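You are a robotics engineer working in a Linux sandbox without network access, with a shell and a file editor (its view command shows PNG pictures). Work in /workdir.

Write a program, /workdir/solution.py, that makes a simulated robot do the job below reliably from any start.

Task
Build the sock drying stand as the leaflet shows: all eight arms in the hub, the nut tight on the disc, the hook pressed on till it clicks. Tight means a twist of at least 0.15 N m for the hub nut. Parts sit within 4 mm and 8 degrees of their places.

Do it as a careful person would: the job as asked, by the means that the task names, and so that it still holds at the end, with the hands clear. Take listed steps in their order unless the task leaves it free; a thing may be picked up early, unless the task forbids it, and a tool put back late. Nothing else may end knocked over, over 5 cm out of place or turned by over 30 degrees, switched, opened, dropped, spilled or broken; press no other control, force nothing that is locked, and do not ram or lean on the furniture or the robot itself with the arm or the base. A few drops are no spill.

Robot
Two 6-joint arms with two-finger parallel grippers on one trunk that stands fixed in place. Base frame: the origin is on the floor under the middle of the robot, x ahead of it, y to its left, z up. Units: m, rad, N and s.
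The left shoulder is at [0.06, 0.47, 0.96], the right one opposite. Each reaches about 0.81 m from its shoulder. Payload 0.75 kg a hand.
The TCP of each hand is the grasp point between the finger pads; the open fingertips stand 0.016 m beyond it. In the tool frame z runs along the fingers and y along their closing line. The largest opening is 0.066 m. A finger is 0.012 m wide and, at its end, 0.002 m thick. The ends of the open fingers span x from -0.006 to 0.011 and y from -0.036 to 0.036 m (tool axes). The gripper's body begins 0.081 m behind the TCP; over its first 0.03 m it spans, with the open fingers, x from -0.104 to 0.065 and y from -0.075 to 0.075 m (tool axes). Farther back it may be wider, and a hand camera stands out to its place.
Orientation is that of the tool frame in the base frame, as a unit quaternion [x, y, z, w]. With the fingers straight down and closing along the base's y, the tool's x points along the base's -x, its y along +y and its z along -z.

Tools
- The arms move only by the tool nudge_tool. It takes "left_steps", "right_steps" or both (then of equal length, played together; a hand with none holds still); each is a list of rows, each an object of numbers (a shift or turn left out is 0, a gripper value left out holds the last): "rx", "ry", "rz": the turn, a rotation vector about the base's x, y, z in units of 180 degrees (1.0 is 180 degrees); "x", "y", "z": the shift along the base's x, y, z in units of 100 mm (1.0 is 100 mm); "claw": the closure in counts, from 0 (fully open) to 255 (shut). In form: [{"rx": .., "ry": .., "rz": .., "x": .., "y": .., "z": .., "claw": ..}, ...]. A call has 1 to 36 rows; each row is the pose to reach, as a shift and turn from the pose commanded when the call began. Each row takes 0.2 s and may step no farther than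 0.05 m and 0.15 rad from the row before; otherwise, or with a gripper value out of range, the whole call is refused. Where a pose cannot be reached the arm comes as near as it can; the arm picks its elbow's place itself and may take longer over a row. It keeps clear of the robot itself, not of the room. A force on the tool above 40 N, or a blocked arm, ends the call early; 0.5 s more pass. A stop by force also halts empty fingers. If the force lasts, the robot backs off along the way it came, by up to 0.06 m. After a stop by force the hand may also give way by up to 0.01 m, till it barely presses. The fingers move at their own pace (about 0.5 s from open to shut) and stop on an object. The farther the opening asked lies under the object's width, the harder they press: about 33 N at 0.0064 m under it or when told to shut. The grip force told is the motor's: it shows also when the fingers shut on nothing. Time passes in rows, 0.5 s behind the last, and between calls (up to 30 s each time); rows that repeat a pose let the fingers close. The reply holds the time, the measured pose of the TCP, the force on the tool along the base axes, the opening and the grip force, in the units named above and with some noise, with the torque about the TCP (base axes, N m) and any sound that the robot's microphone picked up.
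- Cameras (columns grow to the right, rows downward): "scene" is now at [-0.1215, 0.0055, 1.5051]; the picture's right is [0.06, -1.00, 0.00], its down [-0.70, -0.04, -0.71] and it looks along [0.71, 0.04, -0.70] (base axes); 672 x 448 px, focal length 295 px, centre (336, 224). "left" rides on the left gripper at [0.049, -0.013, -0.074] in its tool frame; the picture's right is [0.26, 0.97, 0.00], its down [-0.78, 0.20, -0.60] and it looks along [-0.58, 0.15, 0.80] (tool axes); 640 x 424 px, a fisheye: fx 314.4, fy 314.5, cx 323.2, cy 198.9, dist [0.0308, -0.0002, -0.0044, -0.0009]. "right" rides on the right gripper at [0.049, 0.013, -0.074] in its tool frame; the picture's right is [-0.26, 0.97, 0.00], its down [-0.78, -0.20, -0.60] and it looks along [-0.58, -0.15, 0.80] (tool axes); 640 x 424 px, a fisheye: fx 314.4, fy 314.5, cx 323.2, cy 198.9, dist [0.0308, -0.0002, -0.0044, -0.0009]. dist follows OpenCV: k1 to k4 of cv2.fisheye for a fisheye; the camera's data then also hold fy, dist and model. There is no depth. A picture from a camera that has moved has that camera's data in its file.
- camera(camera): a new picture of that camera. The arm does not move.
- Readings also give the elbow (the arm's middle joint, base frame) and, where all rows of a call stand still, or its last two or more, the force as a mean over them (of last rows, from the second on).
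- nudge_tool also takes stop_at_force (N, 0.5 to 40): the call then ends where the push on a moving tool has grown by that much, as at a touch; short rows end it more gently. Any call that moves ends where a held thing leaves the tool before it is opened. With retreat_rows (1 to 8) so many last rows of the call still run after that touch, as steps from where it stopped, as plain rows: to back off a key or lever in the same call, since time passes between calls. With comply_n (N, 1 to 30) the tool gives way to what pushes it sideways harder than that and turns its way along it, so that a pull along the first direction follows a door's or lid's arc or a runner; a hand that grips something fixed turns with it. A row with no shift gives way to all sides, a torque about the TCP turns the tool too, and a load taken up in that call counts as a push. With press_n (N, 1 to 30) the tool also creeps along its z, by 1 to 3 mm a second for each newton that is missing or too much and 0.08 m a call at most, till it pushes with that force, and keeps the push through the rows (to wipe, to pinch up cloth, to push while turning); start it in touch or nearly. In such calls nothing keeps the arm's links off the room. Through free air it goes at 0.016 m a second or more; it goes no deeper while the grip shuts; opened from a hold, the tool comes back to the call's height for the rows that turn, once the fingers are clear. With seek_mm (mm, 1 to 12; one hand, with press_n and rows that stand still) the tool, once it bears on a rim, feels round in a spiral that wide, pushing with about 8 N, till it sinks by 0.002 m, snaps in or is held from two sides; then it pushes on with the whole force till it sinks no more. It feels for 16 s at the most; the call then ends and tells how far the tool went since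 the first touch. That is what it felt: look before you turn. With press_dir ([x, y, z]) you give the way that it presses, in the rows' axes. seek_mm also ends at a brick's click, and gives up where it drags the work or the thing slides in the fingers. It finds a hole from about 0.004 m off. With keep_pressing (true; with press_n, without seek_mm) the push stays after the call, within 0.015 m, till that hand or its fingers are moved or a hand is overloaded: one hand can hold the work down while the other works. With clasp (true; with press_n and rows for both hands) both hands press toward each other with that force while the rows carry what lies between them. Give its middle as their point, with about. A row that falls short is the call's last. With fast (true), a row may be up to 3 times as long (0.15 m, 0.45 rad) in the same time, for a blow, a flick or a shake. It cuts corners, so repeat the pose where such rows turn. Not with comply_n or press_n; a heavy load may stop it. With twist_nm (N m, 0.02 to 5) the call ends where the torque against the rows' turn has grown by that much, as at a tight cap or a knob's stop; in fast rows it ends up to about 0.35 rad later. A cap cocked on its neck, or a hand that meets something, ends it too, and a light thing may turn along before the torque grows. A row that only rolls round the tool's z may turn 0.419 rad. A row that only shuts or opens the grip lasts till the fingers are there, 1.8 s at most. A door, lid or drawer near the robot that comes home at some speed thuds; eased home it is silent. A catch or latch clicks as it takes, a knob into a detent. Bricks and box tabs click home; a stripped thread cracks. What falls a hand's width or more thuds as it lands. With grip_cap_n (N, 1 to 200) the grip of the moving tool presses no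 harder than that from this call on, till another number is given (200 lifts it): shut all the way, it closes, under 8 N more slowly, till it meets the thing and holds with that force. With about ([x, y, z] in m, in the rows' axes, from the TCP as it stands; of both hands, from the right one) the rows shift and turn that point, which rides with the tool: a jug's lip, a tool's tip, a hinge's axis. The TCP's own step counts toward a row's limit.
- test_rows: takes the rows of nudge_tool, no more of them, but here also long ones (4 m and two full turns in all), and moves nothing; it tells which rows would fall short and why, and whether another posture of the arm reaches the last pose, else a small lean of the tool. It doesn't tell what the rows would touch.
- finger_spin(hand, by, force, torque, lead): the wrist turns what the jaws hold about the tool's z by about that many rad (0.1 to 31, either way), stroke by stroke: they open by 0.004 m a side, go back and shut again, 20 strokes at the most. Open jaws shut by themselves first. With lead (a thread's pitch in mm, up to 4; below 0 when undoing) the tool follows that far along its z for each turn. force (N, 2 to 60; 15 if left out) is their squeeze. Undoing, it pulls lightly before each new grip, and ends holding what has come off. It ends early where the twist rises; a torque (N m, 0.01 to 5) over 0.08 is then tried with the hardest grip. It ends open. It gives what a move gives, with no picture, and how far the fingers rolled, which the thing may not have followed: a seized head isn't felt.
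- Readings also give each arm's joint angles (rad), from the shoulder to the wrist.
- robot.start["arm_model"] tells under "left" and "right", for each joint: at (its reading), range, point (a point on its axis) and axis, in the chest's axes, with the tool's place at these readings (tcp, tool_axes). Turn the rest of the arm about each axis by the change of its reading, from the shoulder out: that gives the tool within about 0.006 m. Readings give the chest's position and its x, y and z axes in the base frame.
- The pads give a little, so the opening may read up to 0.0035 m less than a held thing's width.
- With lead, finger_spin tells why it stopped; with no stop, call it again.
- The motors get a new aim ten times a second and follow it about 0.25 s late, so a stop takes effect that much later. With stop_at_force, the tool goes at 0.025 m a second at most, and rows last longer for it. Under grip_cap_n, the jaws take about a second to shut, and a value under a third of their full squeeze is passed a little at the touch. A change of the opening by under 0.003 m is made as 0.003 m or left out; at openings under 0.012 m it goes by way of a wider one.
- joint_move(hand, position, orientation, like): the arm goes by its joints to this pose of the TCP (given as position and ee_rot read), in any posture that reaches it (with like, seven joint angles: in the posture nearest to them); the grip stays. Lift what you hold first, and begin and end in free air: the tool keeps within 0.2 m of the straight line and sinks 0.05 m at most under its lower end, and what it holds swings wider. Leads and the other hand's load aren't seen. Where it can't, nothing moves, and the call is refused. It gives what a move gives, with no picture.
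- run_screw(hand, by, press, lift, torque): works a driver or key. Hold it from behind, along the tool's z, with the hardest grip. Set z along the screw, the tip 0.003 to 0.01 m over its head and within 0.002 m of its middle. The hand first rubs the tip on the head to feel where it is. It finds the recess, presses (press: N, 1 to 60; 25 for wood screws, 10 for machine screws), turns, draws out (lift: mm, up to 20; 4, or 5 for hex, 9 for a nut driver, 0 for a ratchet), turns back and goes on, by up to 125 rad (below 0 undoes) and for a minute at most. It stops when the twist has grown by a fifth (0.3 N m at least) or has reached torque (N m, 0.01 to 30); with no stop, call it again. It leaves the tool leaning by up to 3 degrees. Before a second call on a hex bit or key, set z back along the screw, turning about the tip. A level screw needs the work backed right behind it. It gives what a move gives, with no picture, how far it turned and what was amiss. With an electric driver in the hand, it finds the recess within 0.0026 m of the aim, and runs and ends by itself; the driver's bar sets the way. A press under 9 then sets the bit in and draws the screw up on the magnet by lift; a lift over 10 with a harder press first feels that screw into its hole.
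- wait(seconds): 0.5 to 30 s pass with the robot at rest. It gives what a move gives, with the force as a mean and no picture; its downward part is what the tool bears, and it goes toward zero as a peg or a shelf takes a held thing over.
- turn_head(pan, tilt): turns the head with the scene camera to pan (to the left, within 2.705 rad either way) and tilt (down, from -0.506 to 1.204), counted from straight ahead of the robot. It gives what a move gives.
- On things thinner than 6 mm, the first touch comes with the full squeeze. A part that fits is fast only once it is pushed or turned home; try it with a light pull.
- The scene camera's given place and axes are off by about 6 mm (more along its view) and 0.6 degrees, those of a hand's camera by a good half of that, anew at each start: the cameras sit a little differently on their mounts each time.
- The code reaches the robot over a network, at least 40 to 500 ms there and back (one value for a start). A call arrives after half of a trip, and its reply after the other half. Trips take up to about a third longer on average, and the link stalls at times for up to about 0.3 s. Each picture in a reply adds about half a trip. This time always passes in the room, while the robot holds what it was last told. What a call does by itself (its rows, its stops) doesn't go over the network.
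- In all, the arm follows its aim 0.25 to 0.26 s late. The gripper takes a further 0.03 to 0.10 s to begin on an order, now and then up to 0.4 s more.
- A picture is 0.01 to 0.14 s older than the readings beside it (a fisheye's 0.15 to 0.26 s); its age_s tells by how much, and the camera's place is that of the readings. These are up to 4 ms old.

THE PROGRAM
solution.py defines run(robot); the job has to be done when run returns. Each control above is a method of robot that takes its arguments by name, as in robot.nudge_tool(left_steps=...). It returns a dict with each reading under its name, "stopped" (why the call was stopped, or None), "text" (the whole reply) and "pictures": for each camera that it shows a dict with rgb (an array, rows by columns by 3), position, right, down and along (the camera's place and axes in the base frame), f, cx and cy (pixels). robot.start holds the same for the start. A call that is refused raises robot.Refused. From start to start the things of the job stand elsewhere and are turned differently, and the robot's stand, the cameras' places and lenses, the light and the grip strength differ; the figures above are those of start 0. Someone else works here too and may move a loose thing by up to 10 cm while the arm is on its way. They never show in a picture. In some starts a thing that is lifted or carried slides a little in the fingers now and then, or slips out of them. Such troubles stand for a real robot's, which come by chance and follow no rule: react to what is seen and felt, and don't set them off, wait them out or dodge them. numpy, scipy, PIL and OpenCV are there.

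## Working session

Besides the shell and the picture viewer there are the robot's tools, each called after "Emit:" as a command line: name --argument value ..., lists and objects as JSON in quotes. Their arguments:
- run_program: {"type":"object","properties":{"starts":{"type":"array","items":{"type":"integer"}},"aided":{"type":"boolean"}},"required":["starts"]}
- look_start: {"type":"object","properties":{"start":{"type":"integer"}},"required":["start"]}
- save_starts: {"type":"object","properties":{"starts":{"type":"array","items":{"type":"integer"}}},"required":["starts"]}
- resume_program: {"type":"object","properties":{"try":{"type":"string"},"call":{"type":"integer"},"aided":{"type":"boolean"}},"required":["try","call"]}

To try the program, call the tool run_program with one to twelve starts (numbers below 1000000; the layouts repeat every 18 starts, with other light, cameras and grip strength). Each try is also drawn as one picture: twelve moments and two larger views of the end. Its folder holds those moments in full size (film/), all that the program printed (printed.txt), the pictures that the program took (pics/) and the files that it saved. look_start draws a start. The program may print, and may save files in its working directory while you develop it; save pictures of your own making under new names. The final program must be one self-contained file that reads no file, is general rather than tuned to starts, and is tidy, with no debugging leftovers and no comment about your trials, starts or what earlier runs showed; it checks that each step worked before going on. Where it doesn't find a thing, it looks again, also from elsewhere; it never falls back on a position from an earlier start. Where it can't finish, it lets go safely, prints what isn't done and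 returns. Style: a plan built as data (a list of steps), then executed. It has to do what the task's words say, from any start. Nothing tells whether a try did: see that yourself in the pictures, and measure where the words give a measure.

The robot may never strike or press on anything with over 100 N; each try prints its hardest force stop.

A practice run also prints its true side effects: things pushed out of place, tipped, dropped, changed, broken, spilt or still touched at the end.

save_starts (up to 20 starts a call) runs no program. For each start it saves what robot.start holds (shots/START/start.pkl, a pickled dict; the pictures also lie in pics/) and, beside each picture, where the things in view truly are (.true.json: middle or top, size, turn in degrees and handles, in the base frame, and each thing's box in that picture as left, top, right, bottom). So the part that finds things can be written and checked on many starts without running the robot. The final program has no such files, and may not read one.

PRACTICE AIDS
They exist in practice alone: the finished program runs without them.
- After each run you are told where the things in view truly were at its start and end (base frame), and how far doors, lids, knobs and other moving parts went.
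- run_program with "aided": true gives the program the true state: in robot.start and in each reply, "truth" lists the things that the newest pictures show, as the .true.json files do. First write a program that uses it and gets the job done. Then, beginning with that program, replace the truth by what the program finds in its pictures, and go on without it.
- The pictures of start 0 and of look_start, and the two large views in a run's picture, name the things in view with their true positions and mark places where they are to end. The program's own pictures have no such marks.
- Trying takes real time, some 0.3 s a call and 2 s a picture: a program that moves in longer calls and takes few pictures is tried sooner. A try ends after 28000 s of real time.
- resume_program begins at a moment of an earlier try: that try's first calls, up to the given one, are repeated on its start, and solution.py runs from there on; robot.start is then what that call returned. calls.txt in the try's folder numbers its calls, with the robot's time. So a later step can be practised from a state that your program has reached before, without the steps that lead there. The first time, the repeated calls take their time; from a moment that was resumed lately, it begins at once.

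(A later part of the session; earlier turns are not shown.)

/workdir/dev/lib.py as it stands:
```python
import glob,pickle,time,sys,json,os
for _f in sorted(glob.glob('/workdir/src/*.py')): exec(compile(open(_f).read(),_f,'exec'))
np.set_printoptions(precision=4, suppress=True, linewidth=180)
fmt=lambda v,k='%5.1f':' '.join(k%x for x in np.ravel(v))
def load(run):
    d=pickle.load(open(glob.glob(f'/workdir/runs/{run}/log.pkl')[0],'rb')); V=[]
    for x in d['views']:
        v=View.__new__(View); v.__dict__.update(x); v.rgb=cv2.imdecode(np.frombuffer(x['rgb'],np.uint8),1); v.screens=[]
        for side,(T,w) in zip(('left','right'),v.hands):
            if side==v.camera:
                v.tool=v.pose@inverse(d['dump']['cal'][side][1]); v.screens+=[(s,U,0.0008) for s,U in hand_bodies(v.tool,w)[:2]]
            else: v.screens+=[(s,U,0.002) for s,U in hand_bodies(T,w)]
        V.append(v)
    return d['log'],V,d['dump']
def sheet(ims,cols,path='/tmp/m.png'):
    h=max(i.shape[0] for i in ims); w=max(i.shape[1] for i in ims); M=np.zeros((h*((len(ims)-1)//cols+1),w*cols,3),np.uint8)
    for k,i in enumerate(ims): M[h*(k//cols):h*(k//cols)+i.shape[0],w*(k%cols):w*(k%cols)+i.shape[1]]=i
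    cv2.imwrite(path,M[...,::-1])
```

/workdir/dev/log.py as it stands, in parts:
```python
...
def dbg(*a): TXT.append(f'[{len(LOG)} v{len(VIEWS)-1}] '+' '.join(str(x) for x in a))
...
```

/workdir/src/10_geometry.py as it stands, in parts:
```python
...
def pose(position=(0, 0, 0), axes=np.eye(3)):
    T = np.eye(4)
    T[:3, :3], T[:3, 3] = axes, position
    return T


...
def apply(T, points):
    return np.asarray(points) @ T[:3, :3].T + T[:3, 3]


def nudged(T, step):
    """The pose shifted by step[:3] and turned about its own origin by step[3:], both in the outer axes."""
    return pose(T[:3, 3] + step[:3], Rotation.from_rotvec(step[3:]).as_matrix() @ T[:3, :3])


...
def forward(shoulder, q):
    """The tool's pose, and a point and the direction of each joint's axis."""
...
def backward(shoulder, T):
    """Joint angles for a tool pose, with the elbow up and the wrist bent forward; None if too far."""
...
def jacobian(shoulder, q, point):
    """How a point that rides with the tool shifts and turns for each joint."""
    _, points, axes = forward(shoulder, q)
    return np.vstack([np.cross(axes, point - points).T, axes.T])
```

Emit:
run_program --starts '[3,8]' --aided true

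```text
start 3: the program ran to its end; ended at 335 s after 222 calls; force stops 0; side effects: none; picture: runs/007_start3/film.png
truly, at the start (base frame, m): sock stand foot middle [0.413, 0.037, 0.768], turned -129.0 degrees; square pole middle [0.583, -0.352, 0.82], turned -96.0 degrees; sock stand hub middle [0.541, -0.244, 0.794], turned -114.0 degrees; peg arm middle [0.313, 0.339, 0.781], turned -100.0 degrees; peg arm middle [0.348, 0.333, 0.781], turned -100.0 degrees; peg arm middle [0.384, 0.327, 0.781], turned -100.0 degrees; peg arm middle [0.419, 0.321, 0.781], turned -100.0 degrees; peg arm middle [0.455, 0.315, 0.781], turned -100.0 degrees; peg arm middle [0.49, 0.309, 0.781], turned -100.0 degrees; peg arm middle [0.526, 0.303, 0.781], turned -100.0 degrees; peg arm middle [0.561, 0.297, 0.781], turned -100.0 degrees; locking disc middle [0.318, -0.307, 0.742], turned 67.0 degrees; hub nut middle [0.487, -0.322, 0.76], turned 17.0 degrees; sock stand hook middle [0.353, -0.395, 0.744], turned -130.0 degrees; arm board middle [0.436, 0.314, 0.768], turned -100.0 degrees; hub board middle [0.498, -0.298, 0.751], turned -96.0 degrees
truly, at the end (base frame, m): sock stand foot middle [0.384, 0.063, 0.768], turned -116.0 degrees; square pole middle [0.583, -0.352, 0.82], turned -96.0 degrees; sock stand hub middle [0.541, -0.244, 0.794], turned -114.0 degrees; peg arm middle [0.313, 0.339, 0.781], turned -100.0 degrees; peg arm middle [0.348, 0.333, 0.781], turned -100.0 degrees; peg arm middle [0.384, 0.327, 0.781], turned -100.0 degrees; peg arm middle [0.419, 0.321, 0.781], turned -100.0 degrees; peg arm middle [0.455, 0.315, 0.781], turned -100.0 degrees; peg arm middle [0.526, 0.303, 0.781], turned -100.0 degrees; peg arm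 middle [0.561, 0.297, 0.781], turned -100.0 degrees; locking disc middle [0.318, -0.307, 0.742], turned 67.0 degrees; hub nut middle [0.487, -0.322, 0.76], turned 17.0 degrees; sock stand hook middle [0.353, -0.395, 0.744], turned -130.0 degrees; arm board middle [0.436, 0.314, 0.768], turned -100.0 degrees; hub board middle [0.498, -0.298, 0.751], turned -96.0 degrees
 File "solution.py", line 658, in experiment
    arm.play([q-arm.sag(q)+jacobian(arm.shoulder,q,W[:3,3])[:3].T@(f*unit(e))/STIFFNESS]*2,speed=0.05)
    ~~~~~~~~^^^^^^^^^^^^^^^^^^^^^^^^^^^^^^^^^^^^^^^^^^^^^^^^^^^^^^^^^^^^^^^^^^^^^^^^^^^^^^^^^^^^^^^^^^
  File "solution.py", line 587, in _played
    try: return _play(self,*a,**k)
                ~~~~~^^^^^^^^^^^^^
  File "solution.py", line 505, in play
    raise Failure(reply["stopped"] or f"the {self.side} arm fell short")
<run_path>.Failure: stopped in row 3 (left hand): the held thing left the tool; the commanded pose is now the measured one

start 8: the program ran to its end; ended at 279 s after 217 calls; force stops 0; side effects: sa foot is still touched; picture: runs/007_start8/film.png
truly, at the start (base frame, m): sock stand foot middle [0.477, -0.001, 0.768], turned 12.0 degrees; square pole middle [0.594, -0.331, 0.82], turned -91.0 degrees; sock stand hub middle [0.606, -0.226, 0.794], turned -43.0 degrees; peg arm middle [0.376, 0.337, 0.781], turned -89.0 degrees; peg arm middle [0.412, 0.337, 0.781], turned -89.0 degrees; peg arm middle [0.448, 0.338, 0.781], turned -89.0 degrees; peg arm middle [0.484, 0.338, 0.781], turned -89.0 degrees; peg arm middle [0.52, 0.339, 0.781], turned -89.0 degrees; peg arm middle [0.556, 0.339, 0.781], turned -89.0 degrees; peg arm middle [0.592, 0.34, 0.781], turned -89.0 degrees; peg arm middle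 [0.628, 0.34, 0.781], turned -89.0 degrees; locking disc middle [0.358, -0.246, 0.747], turned 30.0 degrees; hub nut middle [0.536, -0.297, 0.76], turned 83.0 degrees; sock stand hook middle [0.48, -0.265, 0.752], turned -47.0 degrees; arm board middle [0.502, 0.334, 0.768], turned -89.0 degrees; hub board middle [0.505, -0.285, 0.751], turned -91.0 degrees
truly, at the end (base frame, m): sock stand foot middle [0.439, 0.03, 0.768], turned 30.0 degrees; square pole middle [0.618, -0.327, 0.82], turned -85.0 degrees; sock stand hub middle [0.615, -0.221, 0.794], turned -38.0 degrees; peg arm middle [0.376, 0.337, 0.781], turned -89.0 degrees; peg arm middle [0.412, 0.337, 0.781], turned -89.0 degrees; peg arm middle [0.448, 0.338, 0.781], turned -89.0 degrees; peg arm middle [0.556, 0.339, 0.781], turned -89.0 degrees; peg arm middle [0.592, 0.34, 0.781], turned -89.0 degrees; peg arm middle [0.628, 0.34, 0.781], turned -89.0 degrees; locking disc middle [0.358, -0.251, 0.742], turned 21.0 degrees; hub nut middle [0.55, -0.299, 0.76], turned 88.0 degrees; sock stand hook middle [0.492, -0.272, 0.752], turned -42.0 degrees; arm board middle [0.502, 0.334, 0.768], turned -89.0 degrees; hub board middle [0.519, -0.29, 0.751], turned -85.0 degrees; sock stand leaflet middle [0.794, -0.03, 0.87], turned -82.0 degrees
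 File "solution.py", line 658, in experiment
    arm.play([q-arm.sag(q)+jacobian(arm.shoulder,q,W[:3,3])[:3].T@(f*unit(e))/STIFFNESS]*2,speed=0.05)
    ~~~~~~~~^^^^^^^^^^^^^^^^^^^^^^^^^^^^^^^^^^^^^^^^^^^^^^^^^^^^^^^^^^^^^^^^^^^^^^^^^^^^^^^^^^^^^^^^^^
  File "solution.py", line 587, in _played
    try: return _play(self,*a,**k)
                ~~~~~^^^^^^^^^^^^^
  File "solution.py", line 505, in play
    raise Failure(reply["stopped"] or f"the {self.side} arm fell short")
<run_path>.Failure: stopped in row 4 (left hand): the held thing left the tool; the commanded pose is now the measured one
```

```bash
cd /workdir; grep -v '^ \|^<' runs/007_start3/dbg.txt | cut -c1-220; grep -v '^ \|^<' runs/007_start8/dbg.txt | grep -v ' f ' | cut -c1-200; cat > /tmp/a.py <<'EOF'
exec(open('dev/lib.py').read())
L,V,D=load('007_start3')
i0=int([l for l in open('runs/007_start3/dbg.txt') if 'zero rows' in l][0][1:].split()[0])
a0=L[i0]['aim']+L[i0]['sag']; S=D['cal']['right'][2]
for l in L[i0:i0+6]+L[i0+6:i0+81:2]:
    q=l['q']; T=forward(S,q)[0]; r=l['r']; F=np.array(r['right_ft_force']); M=np.array(r['right_wrist_torque'])
    J=jacobian(S,q,apply(T,[0,0,-0.2])); print('aim',fmt((l['aim']+l['sag']-a0)*1e3),' q',fmt((q-a0)*1e3),' tau',fmt(J.T@np.r_[F,M],'%5.2f'))
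EOF
python3 /tmp/a.py
```

```text
[68 v30] agree [302. 277. 308.  83. 236. 296. 169. 337. 176. 116. 220. 154. 195. 215. 219.  13. 121. 108. 231. 268. 176. 334. 225. 133. 255. 153. 176. 189. 279.  18. 154.]
[68 v30] left  -9.3 -14.9  -5.7  54.6  15.6 -12.0 |   0.4  -0.0  -5.1   7.6  -2.5  -0.3 |  -0.1  -0.7  -0.5   3.2  14.3  -0.6
[68 v30] right  11.5   2.6  -4.4 -13.5 -31.9 -22.3 |  -2.7   2.9   1.5   4.3  -6.5  -1.2 |  -1.6   0.9   0.4  -1.2  -3.0   0.7
[120 v51] zero rows
[126 v51] joint 4
[151 v51] joint 2
[176 v51] joint 1
[220 v56] f 4 moved -18.7  17.5  -3.0 tilt   2.4  -1.2   1.9 F [12.1 -8.8 -6.4] [-0.53  0.17  0.11] e -1 22 -34 -80 22 88 0.0398
[221 v56] f 4 moved -20.4  19.1  -1.0 tilt   3.1  -0.9   2.0 F [ 8.7 -2.6  0.2] [-0.44  0.55 -0.1 ] e -4 20 -32 -92 9 99 0.0335
[222 v56]    TEXT ['stopped in row 3 (left hand): the held thing left the tool; the commanded pose is now the measured one']
[222 v56] Traceback (most recent call last):

[222 v56] cpu 9.52910575
[68 v30] agree [321. 282. 269.  42. 134. 210. 131. 286. 151. 111. 173. 119. 120. 185. 144.  10.  56. 119. 215. 264. 164. 271. 181. 108. 204. 148. 164. 162. 214.  30. 140.]
[68 v30] left -16.7   3.0   4.1  62.1  22.2  -8.6 |  -3.6   1.0  -2.4   4.2  -0.4  -0.2 |   1.7   0.6  -0.4   5.5  -4.0  -1.0
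[68 v30] right  -2.2  -3.6  -1.8  22.0   7.3 -67.5 |   3.4   2.1  -4.5  -2.8  -6.3  -1.8 |   1.6  -1.2  -0.2  -1.6   6.3  -0.1
[90 v39] unreachable [ 0.5863 -0.228   0.8721]
[94 v41] unreachable [ 0.5974 -0.1968  0.8647]
[106 v45] unreachable [ 0.5743 -0.3297  0.9251]
[114 v48] zero rows
[120 v48] joint 4
[145 v48] joint 2
[170 v48] joint 1
[217 v53]    TEXT ['stopped in row 4 (left hand): the held thing left the tool; the commanded pose is now the measured one']
[217 v53] Traceback (most recent call last):

[217 v53] cpu 8.874895035
aim   0.0   0.0   0.0   0.0   0.0   0.0  q -11.1   4.1   2.1 -16.0 -30.8 -43.3  tau -0.07  1.88 -0.73 -0.03  0.11 -0.09
aim   0.0   0.0   0.0   0.0   0.0   0.0  q -11.1   4.1   2.1 -16.0 -30.8 -43.3  tau -0.13  1.83 -0.91 -0.02  0.10 -0.07
aim   0.0   0.0   0.0   0.0   0.0   0.0  q -11.1   4.1   2.1 -16.0 -30.8 -43.3  tau  0.11  1.67 -0.88 -0.01  0.12 -0.07
aim   0.0   0.0   0.0   0.0   0.0   0.0  q -11.1   4.1   2.1 -16.0 -30.8 -43.3  tau -0.02  1.82 -0.67 -0.00  0.09 -0.08
aim   0.0   0.0   0.0   0.0   0.0   0.0  q -11.1   4.1   2.1 -16.0 -30.8 -43.3  tau -0.35  1.92 -0.70 -0.01  0.08 -0.07
aim   0.0   0.0   0.0   0.0   0.0   0.0  q -11.1   4.1   2.1 -16.0 -30.8 -43.3  tau -0.07  1.77 -0.65 -0.00  0.11 -0.05
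aim  -0.0  -0.0   0.0  -0.0   1.5   0.0  q -11.1   2.9   2.3 -16.0 -30.0 -43.3  tau -0.48  1.41 -0.75 -0.03 -0.05 -0.07
aim  -0.0  -0.0  -0.0   0.0   4.5   0.0  q -11.2   0.5   5.8 -16.0 -30.8 -43.3  tau -0.11  1.71 -0.77 -0.04  0.09 -0.08
aim  -0.0  -0.0  -0.0  -0.0   7.5   0.0  q -11.1   0.5   5.3 -16.0 -27.1 -43.3  tau  0.32  1.61 -0.55  0.02  0.02 -0.01
aim  -0.0  -0.1  -0.0   0.0  10.5   0.0  q -11.4  -4.6  12.2 -16.1 -29.2 -43.3  tau  0.17  1.62 -0.92  0.00  0.11 -0.00
aim  -0.0  -0.1  -0.0   0.0  10.5   0.0  q -11.4  -4.6  12.2 -16.1 -29.2 -43.3  tau -0.49  1.74 -0.46  0.03  0.03 -0.01
aim  -0.0  -0.1  -0.0   0.0   7.5   0.0  q -11.4  -4.6  12.2 -16.1 -29.2 -43.3  tau -0.14  1.64 -0.30  0.01  0.00 -0.07
aim  -0.0  -0.1  -0.0   0.0   4.5   0.0  q -11.4  -4.6  12.2 -16.1 -29.2 -43.3  tau -0.25  1.85 -0.16 -0.04  0.02 -0.08
aim  -0.0  -0.1  -0.0   0.0   1.5   0.0  q -11.3  -4.8  12.2 -16.1 -29.0 -43.3  tau -0.31  1.27  0.63 -0.03 -0.06 -0.09
aim  -0.0  -0.1  -0.0   0.0  -1.5   0.0  q -11.8  -4.8  12.3 -19.3 -32.0 -41.3  tau -0.05  1.19 -0.24  0.03  0.10 -0.09
aim  -0.0  -0.1  -0.0   0.0  -4.5   0.0  q -11.9  -4.9  12.1 -19.4 -32.1 -41.3  tau -0.14  1.26  0.74  0.04  0.04 -0.04
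aim  -0.0  -0.1   0.0   0.0  -7.5   0.0  q -11.7  -4.9  12.3 -19.3 -41.0 -41.3  tau -0.27  1.84 -0.44 -0.06  0.09 -0.08
aim  -0.0  -0.1   0.0   0.0 -10.5   0.0  q -11.7  -5.0  12.2 -19.3 -40.9 -41.3  tau -0.13  1.73  0.29 -0.07  0.00 -0.09
aim  -0.0  -0.1   0.0   0.0   0.0   0.0  q -11.7  -4.9  12.3 -19.3 -41.0 -41.3  tau -0.08  1.31 -0.77 -0.04 -0.08 -0.07
aim  -0.0  -0.1   3.9   0.0   0.0   0.0  q -12.1  -7.3  17.7 -16.4 -37.5 -41.3  tau -0.38  1.44 -0.98 -0.05  0.04 -0.03
aim  -0.0  -0.1   7.8   0.0  -0.0   0.0  q -11.8  -6.5  21.8 -16.3 -39.6 -41.3  tau -0.44  1.98 -0.70 -0.07  0.14  0.01
aim  -0.0  -0.2  11.7   0.0  -0.0   0.0  q -11.5  -7.1  24.5 -18.2 -31.7 -41.3  tau  0.17  0.96 -0.41  0.06  0.10 -0.05
aim  -0.0  -0.2  15.7   0.0  -0.0   0.0  q -11.3  -7.3  29.5 -18.1 -38.5 -41.3  tau -0.15  1.45 -0.68  0.01  0.08 -0.08
aim  -0.0  -0.2  11.7   0.0  -0.0   0.0  q -11.2  -7.7  30.2 -18.0 -36.8 -40.3  tau -0.57  0.75  0.14 -0.00 -0.10 -0.04
aim  -0.0  -0.2   7.8   0.0  -0.0   0.0  q -11.2  -7.5  27.2 -18.0 -32.5 -40.3  tau  0.01  0.27  0.95  0.01 -0.14 -0.03
aim  -0.0  -0.2   3.9   0.0  -0.0   0.0  q -11.3  -7.6  27.7 -18.1 -38.0 -40.3  tau -0.09  1.58  0.80 -0.04 -0.02 -0.04
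aim  -0.0  -0.2  -0.0   0.0  -0.0   0.0  q -11.3  -7.6  20.9 -18.1 -33.9 -40.3  tau  0.08  0.95  0.53 -0.05  0.11 -0.09
aim  -0.0  -0.1  -3.9   0.0  -0.0   0.0  q -11.4  -6.6  17.2 -18.1 -32.2 -40.3  tau -0.17  0.97  1.19 -0.05 -0.09 -0.05
aim  -0.0  -0.1  -7.8   0.0   0.0   0.0  q -11.1  -7.1  12.1 -18.0 -32.0 -40.3  tau -0.23  0.81  1.19 -0.05 -0.11 -0.06
aim  -0.0  -0.1 -11.8   0.0   0.0   0.0  q -11.1  -7.2  12.1 -18.0 -33.9 -40.3  tau  0.01  1.42  0.74 -0.08  0.12 -0.04
aim  -0.0  -0.1 -15.7   0.0   0.0   0.0  q -11.0  -6.8   7.5 -17.9 -30.8 -40.3  tau -0.06  1.24  1.02 -0.05 -0.12 -0.03
aim  -0.0   2.7   0.0   0.0   0.0   0.0  q -11.3  -8.8  14.5 -18.1 -37.8 -40.3  tau -0.27  1.17 -0.81  0.05  0.09 -0.05
aim  -0.0   8.5  -0.0   0.0  -0.0   0.0  q -11.4  -8.0  17.6 -18.2 -32.2 -40.3  tau -0.12 -0.34  0.72  0.01 -0.09 -0.12
aim  -0.0  14.3  -0.0   0.0   0.0   0.0  q -11.4  -8.1  18.0 -18.1 -37.8 -40.3  tau  0.08 -0.38 -0.09  0.03  0.13 -0.09
aim  -0.0  20.1  -0.0   0.0  -0.0   0.0  q -11.3  -3.5  16.7 -18.1 -29.6 -40.3  tau -0.43 -1.04  0.57 -0.03  0.07 -0.08
aim  -0.0  20.1  -0.0   0.0  -0.0   0.0  q -11.1  -4.2  17.1 -18.0 -35.9 -40.3  tau -0.28 -0.67  0.13 -0.09 -0.09 -0.05
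aim  -0.0  14.3  -0.0   0.0  -0.0   0.0  q -11.6  -3.9  17.3 -18.2 -30.9 -40.3  tau  0.18 -0.38  0.41 -0.02  0.04 -0.04
aim  -0.0   8.5  -0.0   0.0  -0.0   0.0  q -11.4  -3.4  16.8 -18.1 -32.6 -40.3  tau -0.39  0.35  0.56  0.03 -0.13 -0.07
aim  -0.0   2.8  -0.0   0.0  -0.0   0.0  q -11.3  -4.1  17.3 -18.1 -35.8 -40.3  tau -0.40  1.69  0.19 -0.03 -0.02 -0.05
aim  -0.0  -3.0   0.0   0.0   0.0   0.0  q -11.4  -8.8  17.1 -18.2 -36.1 -40.3  tau -0.36  1.93 -0.29 -0.05  0.11 -0.05
aim  -0.0  -8.8   0.0   0.0   0.0   0.0  q -11.4 -10.3  17.1 -18.1 -34.4 -40.3  tau -0.51  2.07  0.29 -0.09  0.10 -0.05
aim  -0.0 -14.6   0.0   0.0   0.0   0.0  q -11.4 -12.6  15.9 -18.1 -28.1 -38.3  tau -0.44  1.92  1.20 -0.05 -0.08 -0.05
aim  -0.0 -20.5   0.0   0.0   0.1   0.0  q -11.5 -22.2  15.3 -16.2 -34.3 -41.3  tau -0.31  1.81  0.31 -0.06 -0.09  0.07
aim  -0.0  -0.4   0.0   0.0   0.1   0.0  q -11.7 -27.9  15.6 -16.3 -37.7 -41.3  tau  0.05 -1.01 -0.80 -0.00 -0.04 -0.01
```

```bash
cd /workdir && cat > /tmp/a.py <<'EOF'
exec(open('dev/lib.py').read())
L,V,D=load('007_start3')
i0=120; S=pose([0.06,-0.47,0.96]); off=D['cal']['right'][0]
tau=[];Q=[]
for l in L[i0:i0+81]:
    q=l['q']-off; T=forward(S,q)[0]; r=l['r']; tau.append(jacobian(S,q,apply(T,[0,0,-0.2])).T@np.r_[r['right_ft_force'],r['right_wrist_torque']]); Q.append(q)
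tau=np.array(tau);Q=np.array(Q); res=[]
for ts in (1e-9,1e-4,1e-3,2e-3,5e-3,1/255,2/255,1e-2):
  for rs in (1e-9,1e-4,1e-3,2e-3,1/255,5e-3,2/255,1e-2):
    T=forward(S,L[i0]['aim'])[0]; A=[]
    for l in L[i0:i0+81]:
        r=l['kw']['right_steps'][-1]; T=nudged(T,np.r_[[round(r[k]/ts)*ts/10 for k in 'xyz'],[round(r['r'+k]/rs)*rs*np.pi for k in 'xyz']]); A.append(backward(S,T))
    e=np.array(A)-Q; c=[np.corrcoef(e[:,j],tau[:,j])[0,1] for j in range(6)]; res.append((sum(c),ts,rs,c))
for r in sorted(res)[:4]+res[:1]: print(r[1:3],fmt(r[3],'%.2f'))
for l,t,q in list(zip(L[i0:i0+81],tau,Q))[56:76]:
    r=l['kw']['right_steps'][-1]; print(fmt([r[k] for k in ('x','y','z','rx','ry','rz')],'%8.5f'),'|',fmt(t,'%5.2f'),'|',l['r']['right_position'],l['r']['right_ee_rot'],l['r']['clock'])
EOF
python3 /tmp/a.py
```

```text
(0.001, 0.0001) -0.08 -0.83 -0.69 -0.12 0.16 -0.10
(0.001, 1e-09) -0.08 -0.84 -0.71 -0.01 0.14 -0.13
(0.0001, 0.0001) -0.02 -0.83 -0.70 -0.12 0.16 -0.01
(1e-09, 0.0001) 0.00 -0.83 -0.70 -0.12 0.16 -0.01
(1e-09, 1e-09) -0.03 -0.84 -0.70 -0.01 0.13 -0.01
 0.00116  0.00084 -0.01284 -0.00054  0.00074  0.00000 | -0.22  1.16 -0.82  0.04  0.09 -0.05 | [0.4255, -0.2123, 0.9983] [-0.244, 0.97, -0.001, -0.002] 275.7
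 0.00113  0.00082 -0.01284 -0.00054  0.00074 -0.00000 | -0.11  1.89 -0.52  0.02  0.10 -0.04 | [0.4255, -0.2124, 0.9966] [-0.244, 0.97, -0.001, -0.002] 276.7
 0.00110  0.00080 -0.01285 -0.00054  0.00074  0.00000 | -0.15 -0.34  0.72  0.01 -0.09 -0.12 | [0.4241, -0.2134, 0.997] [-0.245, 0.97, -0.003, -0.005] 277.7
 0.00107  0.00078 -0.01285 -0.00054  0.00074 -0.00000 | -0.30 -0.37 -0.37  0.08  0.04 -0.09 | [0.4246, -0.2131, 0.997] [-0.244, 0.97, -0.003, -0.004] 278.7
 0.00104  0.00075 -0.01285 -0.00054  0.00074  0.00000 |  0.07 -0.38 -0.09  0.03  0.13 -0.09 | [0.4249, -0.2128, 0.9969] [-0.244, 0.97, -0.003, -0.003] 279.7
 0.00101  0.00073 -0.01286 -0.00054  0.00074 -0.00000 | -0.19 -1.16  0.96 -0.11 -0.08 -0.08 | [0.4241, -0.2134, 0.9958] [-0.244, 0.97, -0.004, -0.007] 280.7
 0.00098  0.00071 -0.01286 -0.00054  0.00074  0.00000 | -0.46 -1.03  0.58 -0.03  0.07 -0.08 | [0.424, -0.2134, 0.9953] [-0.244, 0.97, -0.004, -0.008] 281.7
 0.00095  0.00069 -0.01286 -0.00054  0.00074 -0.00000 | -0.11 -0.25 -0.26 -0.05  0.09 -0.10 | [0.4249, -0.2127, 0.9955] [-0.244, 0.97, -0.003, -0.006] 282.7
-0.00095 -0.00069  0.01286  0.00054 -0.00074  0.00000 | -0.30 -0.67  0.13 -0.09 -0.09 -0.05 | [0.4248, -0.2127, 0.9955] [-0.244, 0.97, -0.003, -0.006] 283.7
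-0.00098 -0.00071  0.01286  0.00054 -0.00074 -0.00000 | -0.21 -0.59  0.25 -0.07 -0.07 -0.10 | [0.4248, -0.2128, 0.9955] [-0.244, 0.97, -0.003, -0.006] 284.7
-0.00101 -0.00073  0.01286  0.00054 -0.00074  0.00000 |  0.16 -0.38  0.42 -0.03  0.04 -0.04 | [0.4241, -0.2135, 0.9953] [-0.244, 0.97, -0.004, -0.008] 285.7
-0.00104 -0.00075  0.01285  0.00054 -0.00074 -0.00000 |  0.02  0.09 -0.37 -0.03 -0.06 -0.11 | [0.4253, -0.2126, 0.9951] [-0.244, 0.97, -0.003, -0.005] 286.7
-0.00107 -0.00078  0.01285  0.00054 -0.00074  0.00000 | -0.40  0.36  0.56  0.03 -0.12 -0.07 | [0.4245, -0.2131, 0.9952] [-0.244, 0.97, -0.004, -0.007] 287.7
-0.00110 -0.00080  0.01285  0.00054 -0.00074 -0.00000 | -0.25  0.77  0.55 -0.00  0.07 -0.05 | [0.4236, -0.2138, 0.9952] [-0.244, 0.97, -0.004, -0.01] 288.8
-0.00113 -0.00082  0.01284  0.00054 -0.00074  0.00000 | -0.37  1.69  0.19 -0.03 -0.02 -0.05 | [0.4248, -0.2128, 0.9954] [-0.244, 0.97, -0.003, -0.005] 289.8
-0.00116 -0.00084  0.01284  0.00054 -0.00074 -0.00000 |  0.26  1.94  0.36 -0.07 -0.09 -0.08 | [0.4246, -0.213, 0.9954] [-0.244, 0.97, -0.003, -0.006] 290.8
-0.00119 -0.00086  0.01283  0.00054 -0.00074  0.00000 | -0.31  1.93 -0.30 -0.05  0.11 -0.05 | [0.4248, -0.2129, 0.9975] [-0.244, 0.97, -0.002, -0.004] 291.8
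-0.00122 -0.00088  0.01283  0.00054 -0.00074  0.00000 | -0.03  2.17  0.50 -0.07 -0.10 -0.08 | [0.4248, -0.2129, 0.9975] [-0.244, 0.97, -0.002, -0.004] 292.8
-0.00125 -0.00091  0.01283  0.00054 -0.00074  0.00000 | -0.48  2.07  0.28 -0.09  0.10 -0.05 | [0.4245, -0.2131, 0.9982] [-0.244, 0.97, -0.002, -0.003] 293.9
-0.00128 -0.00093  0.01282  0.00054 -0.00074 -0.00000 |  0.05  1.20  0.21 -0.04 -0.09 -0.01 | [0.424, -0.2132, 0.9992] [-0.244, 0.97, -0.002, -0.002] 294.9
```

```bash
cd /workdir && ls -la . src dev runs && cat build.sh
```

```text
.:
total 76
drwxr-xr-x  9 agent agent  4096 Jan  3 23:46 .
drwxr-xr-x 22 root  root   4096 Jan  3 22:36 ..
drwxr-xr-x  2 agent agent  4096 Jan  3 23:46 __pycache__
-rwxr-xr-x  1 agent agent   177 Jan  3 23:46 build.sh
drwxr-xr-x  2 agent agent  4096 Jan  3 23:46 dev
drwxr-xr-x  2 agent agent  4096 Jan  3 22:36 pics
drwxr-xr-x 10 agent agent  4096 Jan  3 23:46 runs
drwxr-xr-x 20 agent agent  4096 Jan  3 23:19 shots
-rw-r--r--  1 agent agent 31063 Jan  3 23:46 solution.py
drwxr-xr-x  2 agent agent  4096 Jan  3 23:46 src
drwxr-xr-x  3 agent agent  4096 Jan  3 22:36 start0

dev:
total 64
drwxr-xr-x 2 agent agent 4096 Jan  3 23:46 .
drwxr-xr-x 9 agent agent 4096 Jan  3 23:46 ..
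-rw-r--r-- 1 agent agent 2804 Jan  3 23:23 base0.py
-rw-r--r-- 1 agent agent 1682 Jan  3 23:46 calib.py
-rw-r--r-- 1 agent agent  916 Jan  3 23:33 cam0.py
-rw-r--r-- 1 agent agent  714 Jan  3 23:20 e1.py
-rw-r--r-- 1 agent agent 1827 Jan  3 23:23 e2.py
-rw-r--r-- 1 agent agent 1248 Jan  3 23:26 e3.py
-rw-r--r-- 1 agent agent 2983 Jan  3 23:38 e4.py
-rw-r--r-- 1 agent agent 2484 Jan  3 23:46 e5.py
-rw-r--r-- 1 agent agent 3168 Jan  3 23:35 fitkin.py
-rw-r--r-- 1 agent agent 2684 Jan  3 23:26 kin0.py
-rw-r--r-- 1 agent agent 1132 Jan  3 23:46 lib.py
-rw-r--r-- 1 agent agent 1791 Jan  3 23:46 log.py
-rw-r--r-- 1 agent agent 4354 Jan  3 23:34 sfm.py

runs:
total 40
drwxr-xr-x 10 agent agent 4096 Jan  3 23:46 .
drwxr-xr-x  9 agent agent 4096 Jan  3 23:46 ..
drwxr-xr-x  3 agent agent 4096 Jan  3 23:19 002_start2
drwxr-xr-x  4 agent agent 4096 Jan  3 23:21 003_start2
drwxr-xr-x  4 agent agent 4096 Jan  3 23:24 004_start11
drwxr-xr-x  4 agent agent 4096 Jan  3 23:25 004_start17
drwxr-xr-x  4 agent agent 4096 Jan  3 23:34 005_start17
drwxr-xr-x  4 agent agent 4096 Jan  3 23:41 006_start17
drwxr-xr-x  4 agent agent 4096 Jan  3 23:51 007_start3
drwxr-xr-x  4 agent agent 4096 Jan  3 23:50 007_start8

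src:
total 40
drwxr-xr-x 2 agent agent 4096 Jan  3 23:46 .
drwxr-xr-x 9 agent agent 4096 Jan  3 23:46 ..
-rw-r--r-- 1 agent agent 3787 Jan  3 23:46 10_geometry.py
-rw-r--r-- 1 agent agent 6202 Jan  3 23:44 15_shapes.py
-rw-r--r-- 1 agent agent 2252 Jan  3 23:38 20_pictures.py
-rw-r--r-- 1 agent agent 5351 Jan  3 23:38 30_calibration.py
-rw-r--r-- 1 agent agent 7514 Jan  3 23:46 50_robot.py
#!/bin/sh
cd /workdir
if [ -n "$1" ]; then cat src/*.py dev/log.py "$@" > solution.py; else cat src/*.py | grep -v '^ *dbg(' > solution.py; fi
python3 -m py_compile solution.py
```

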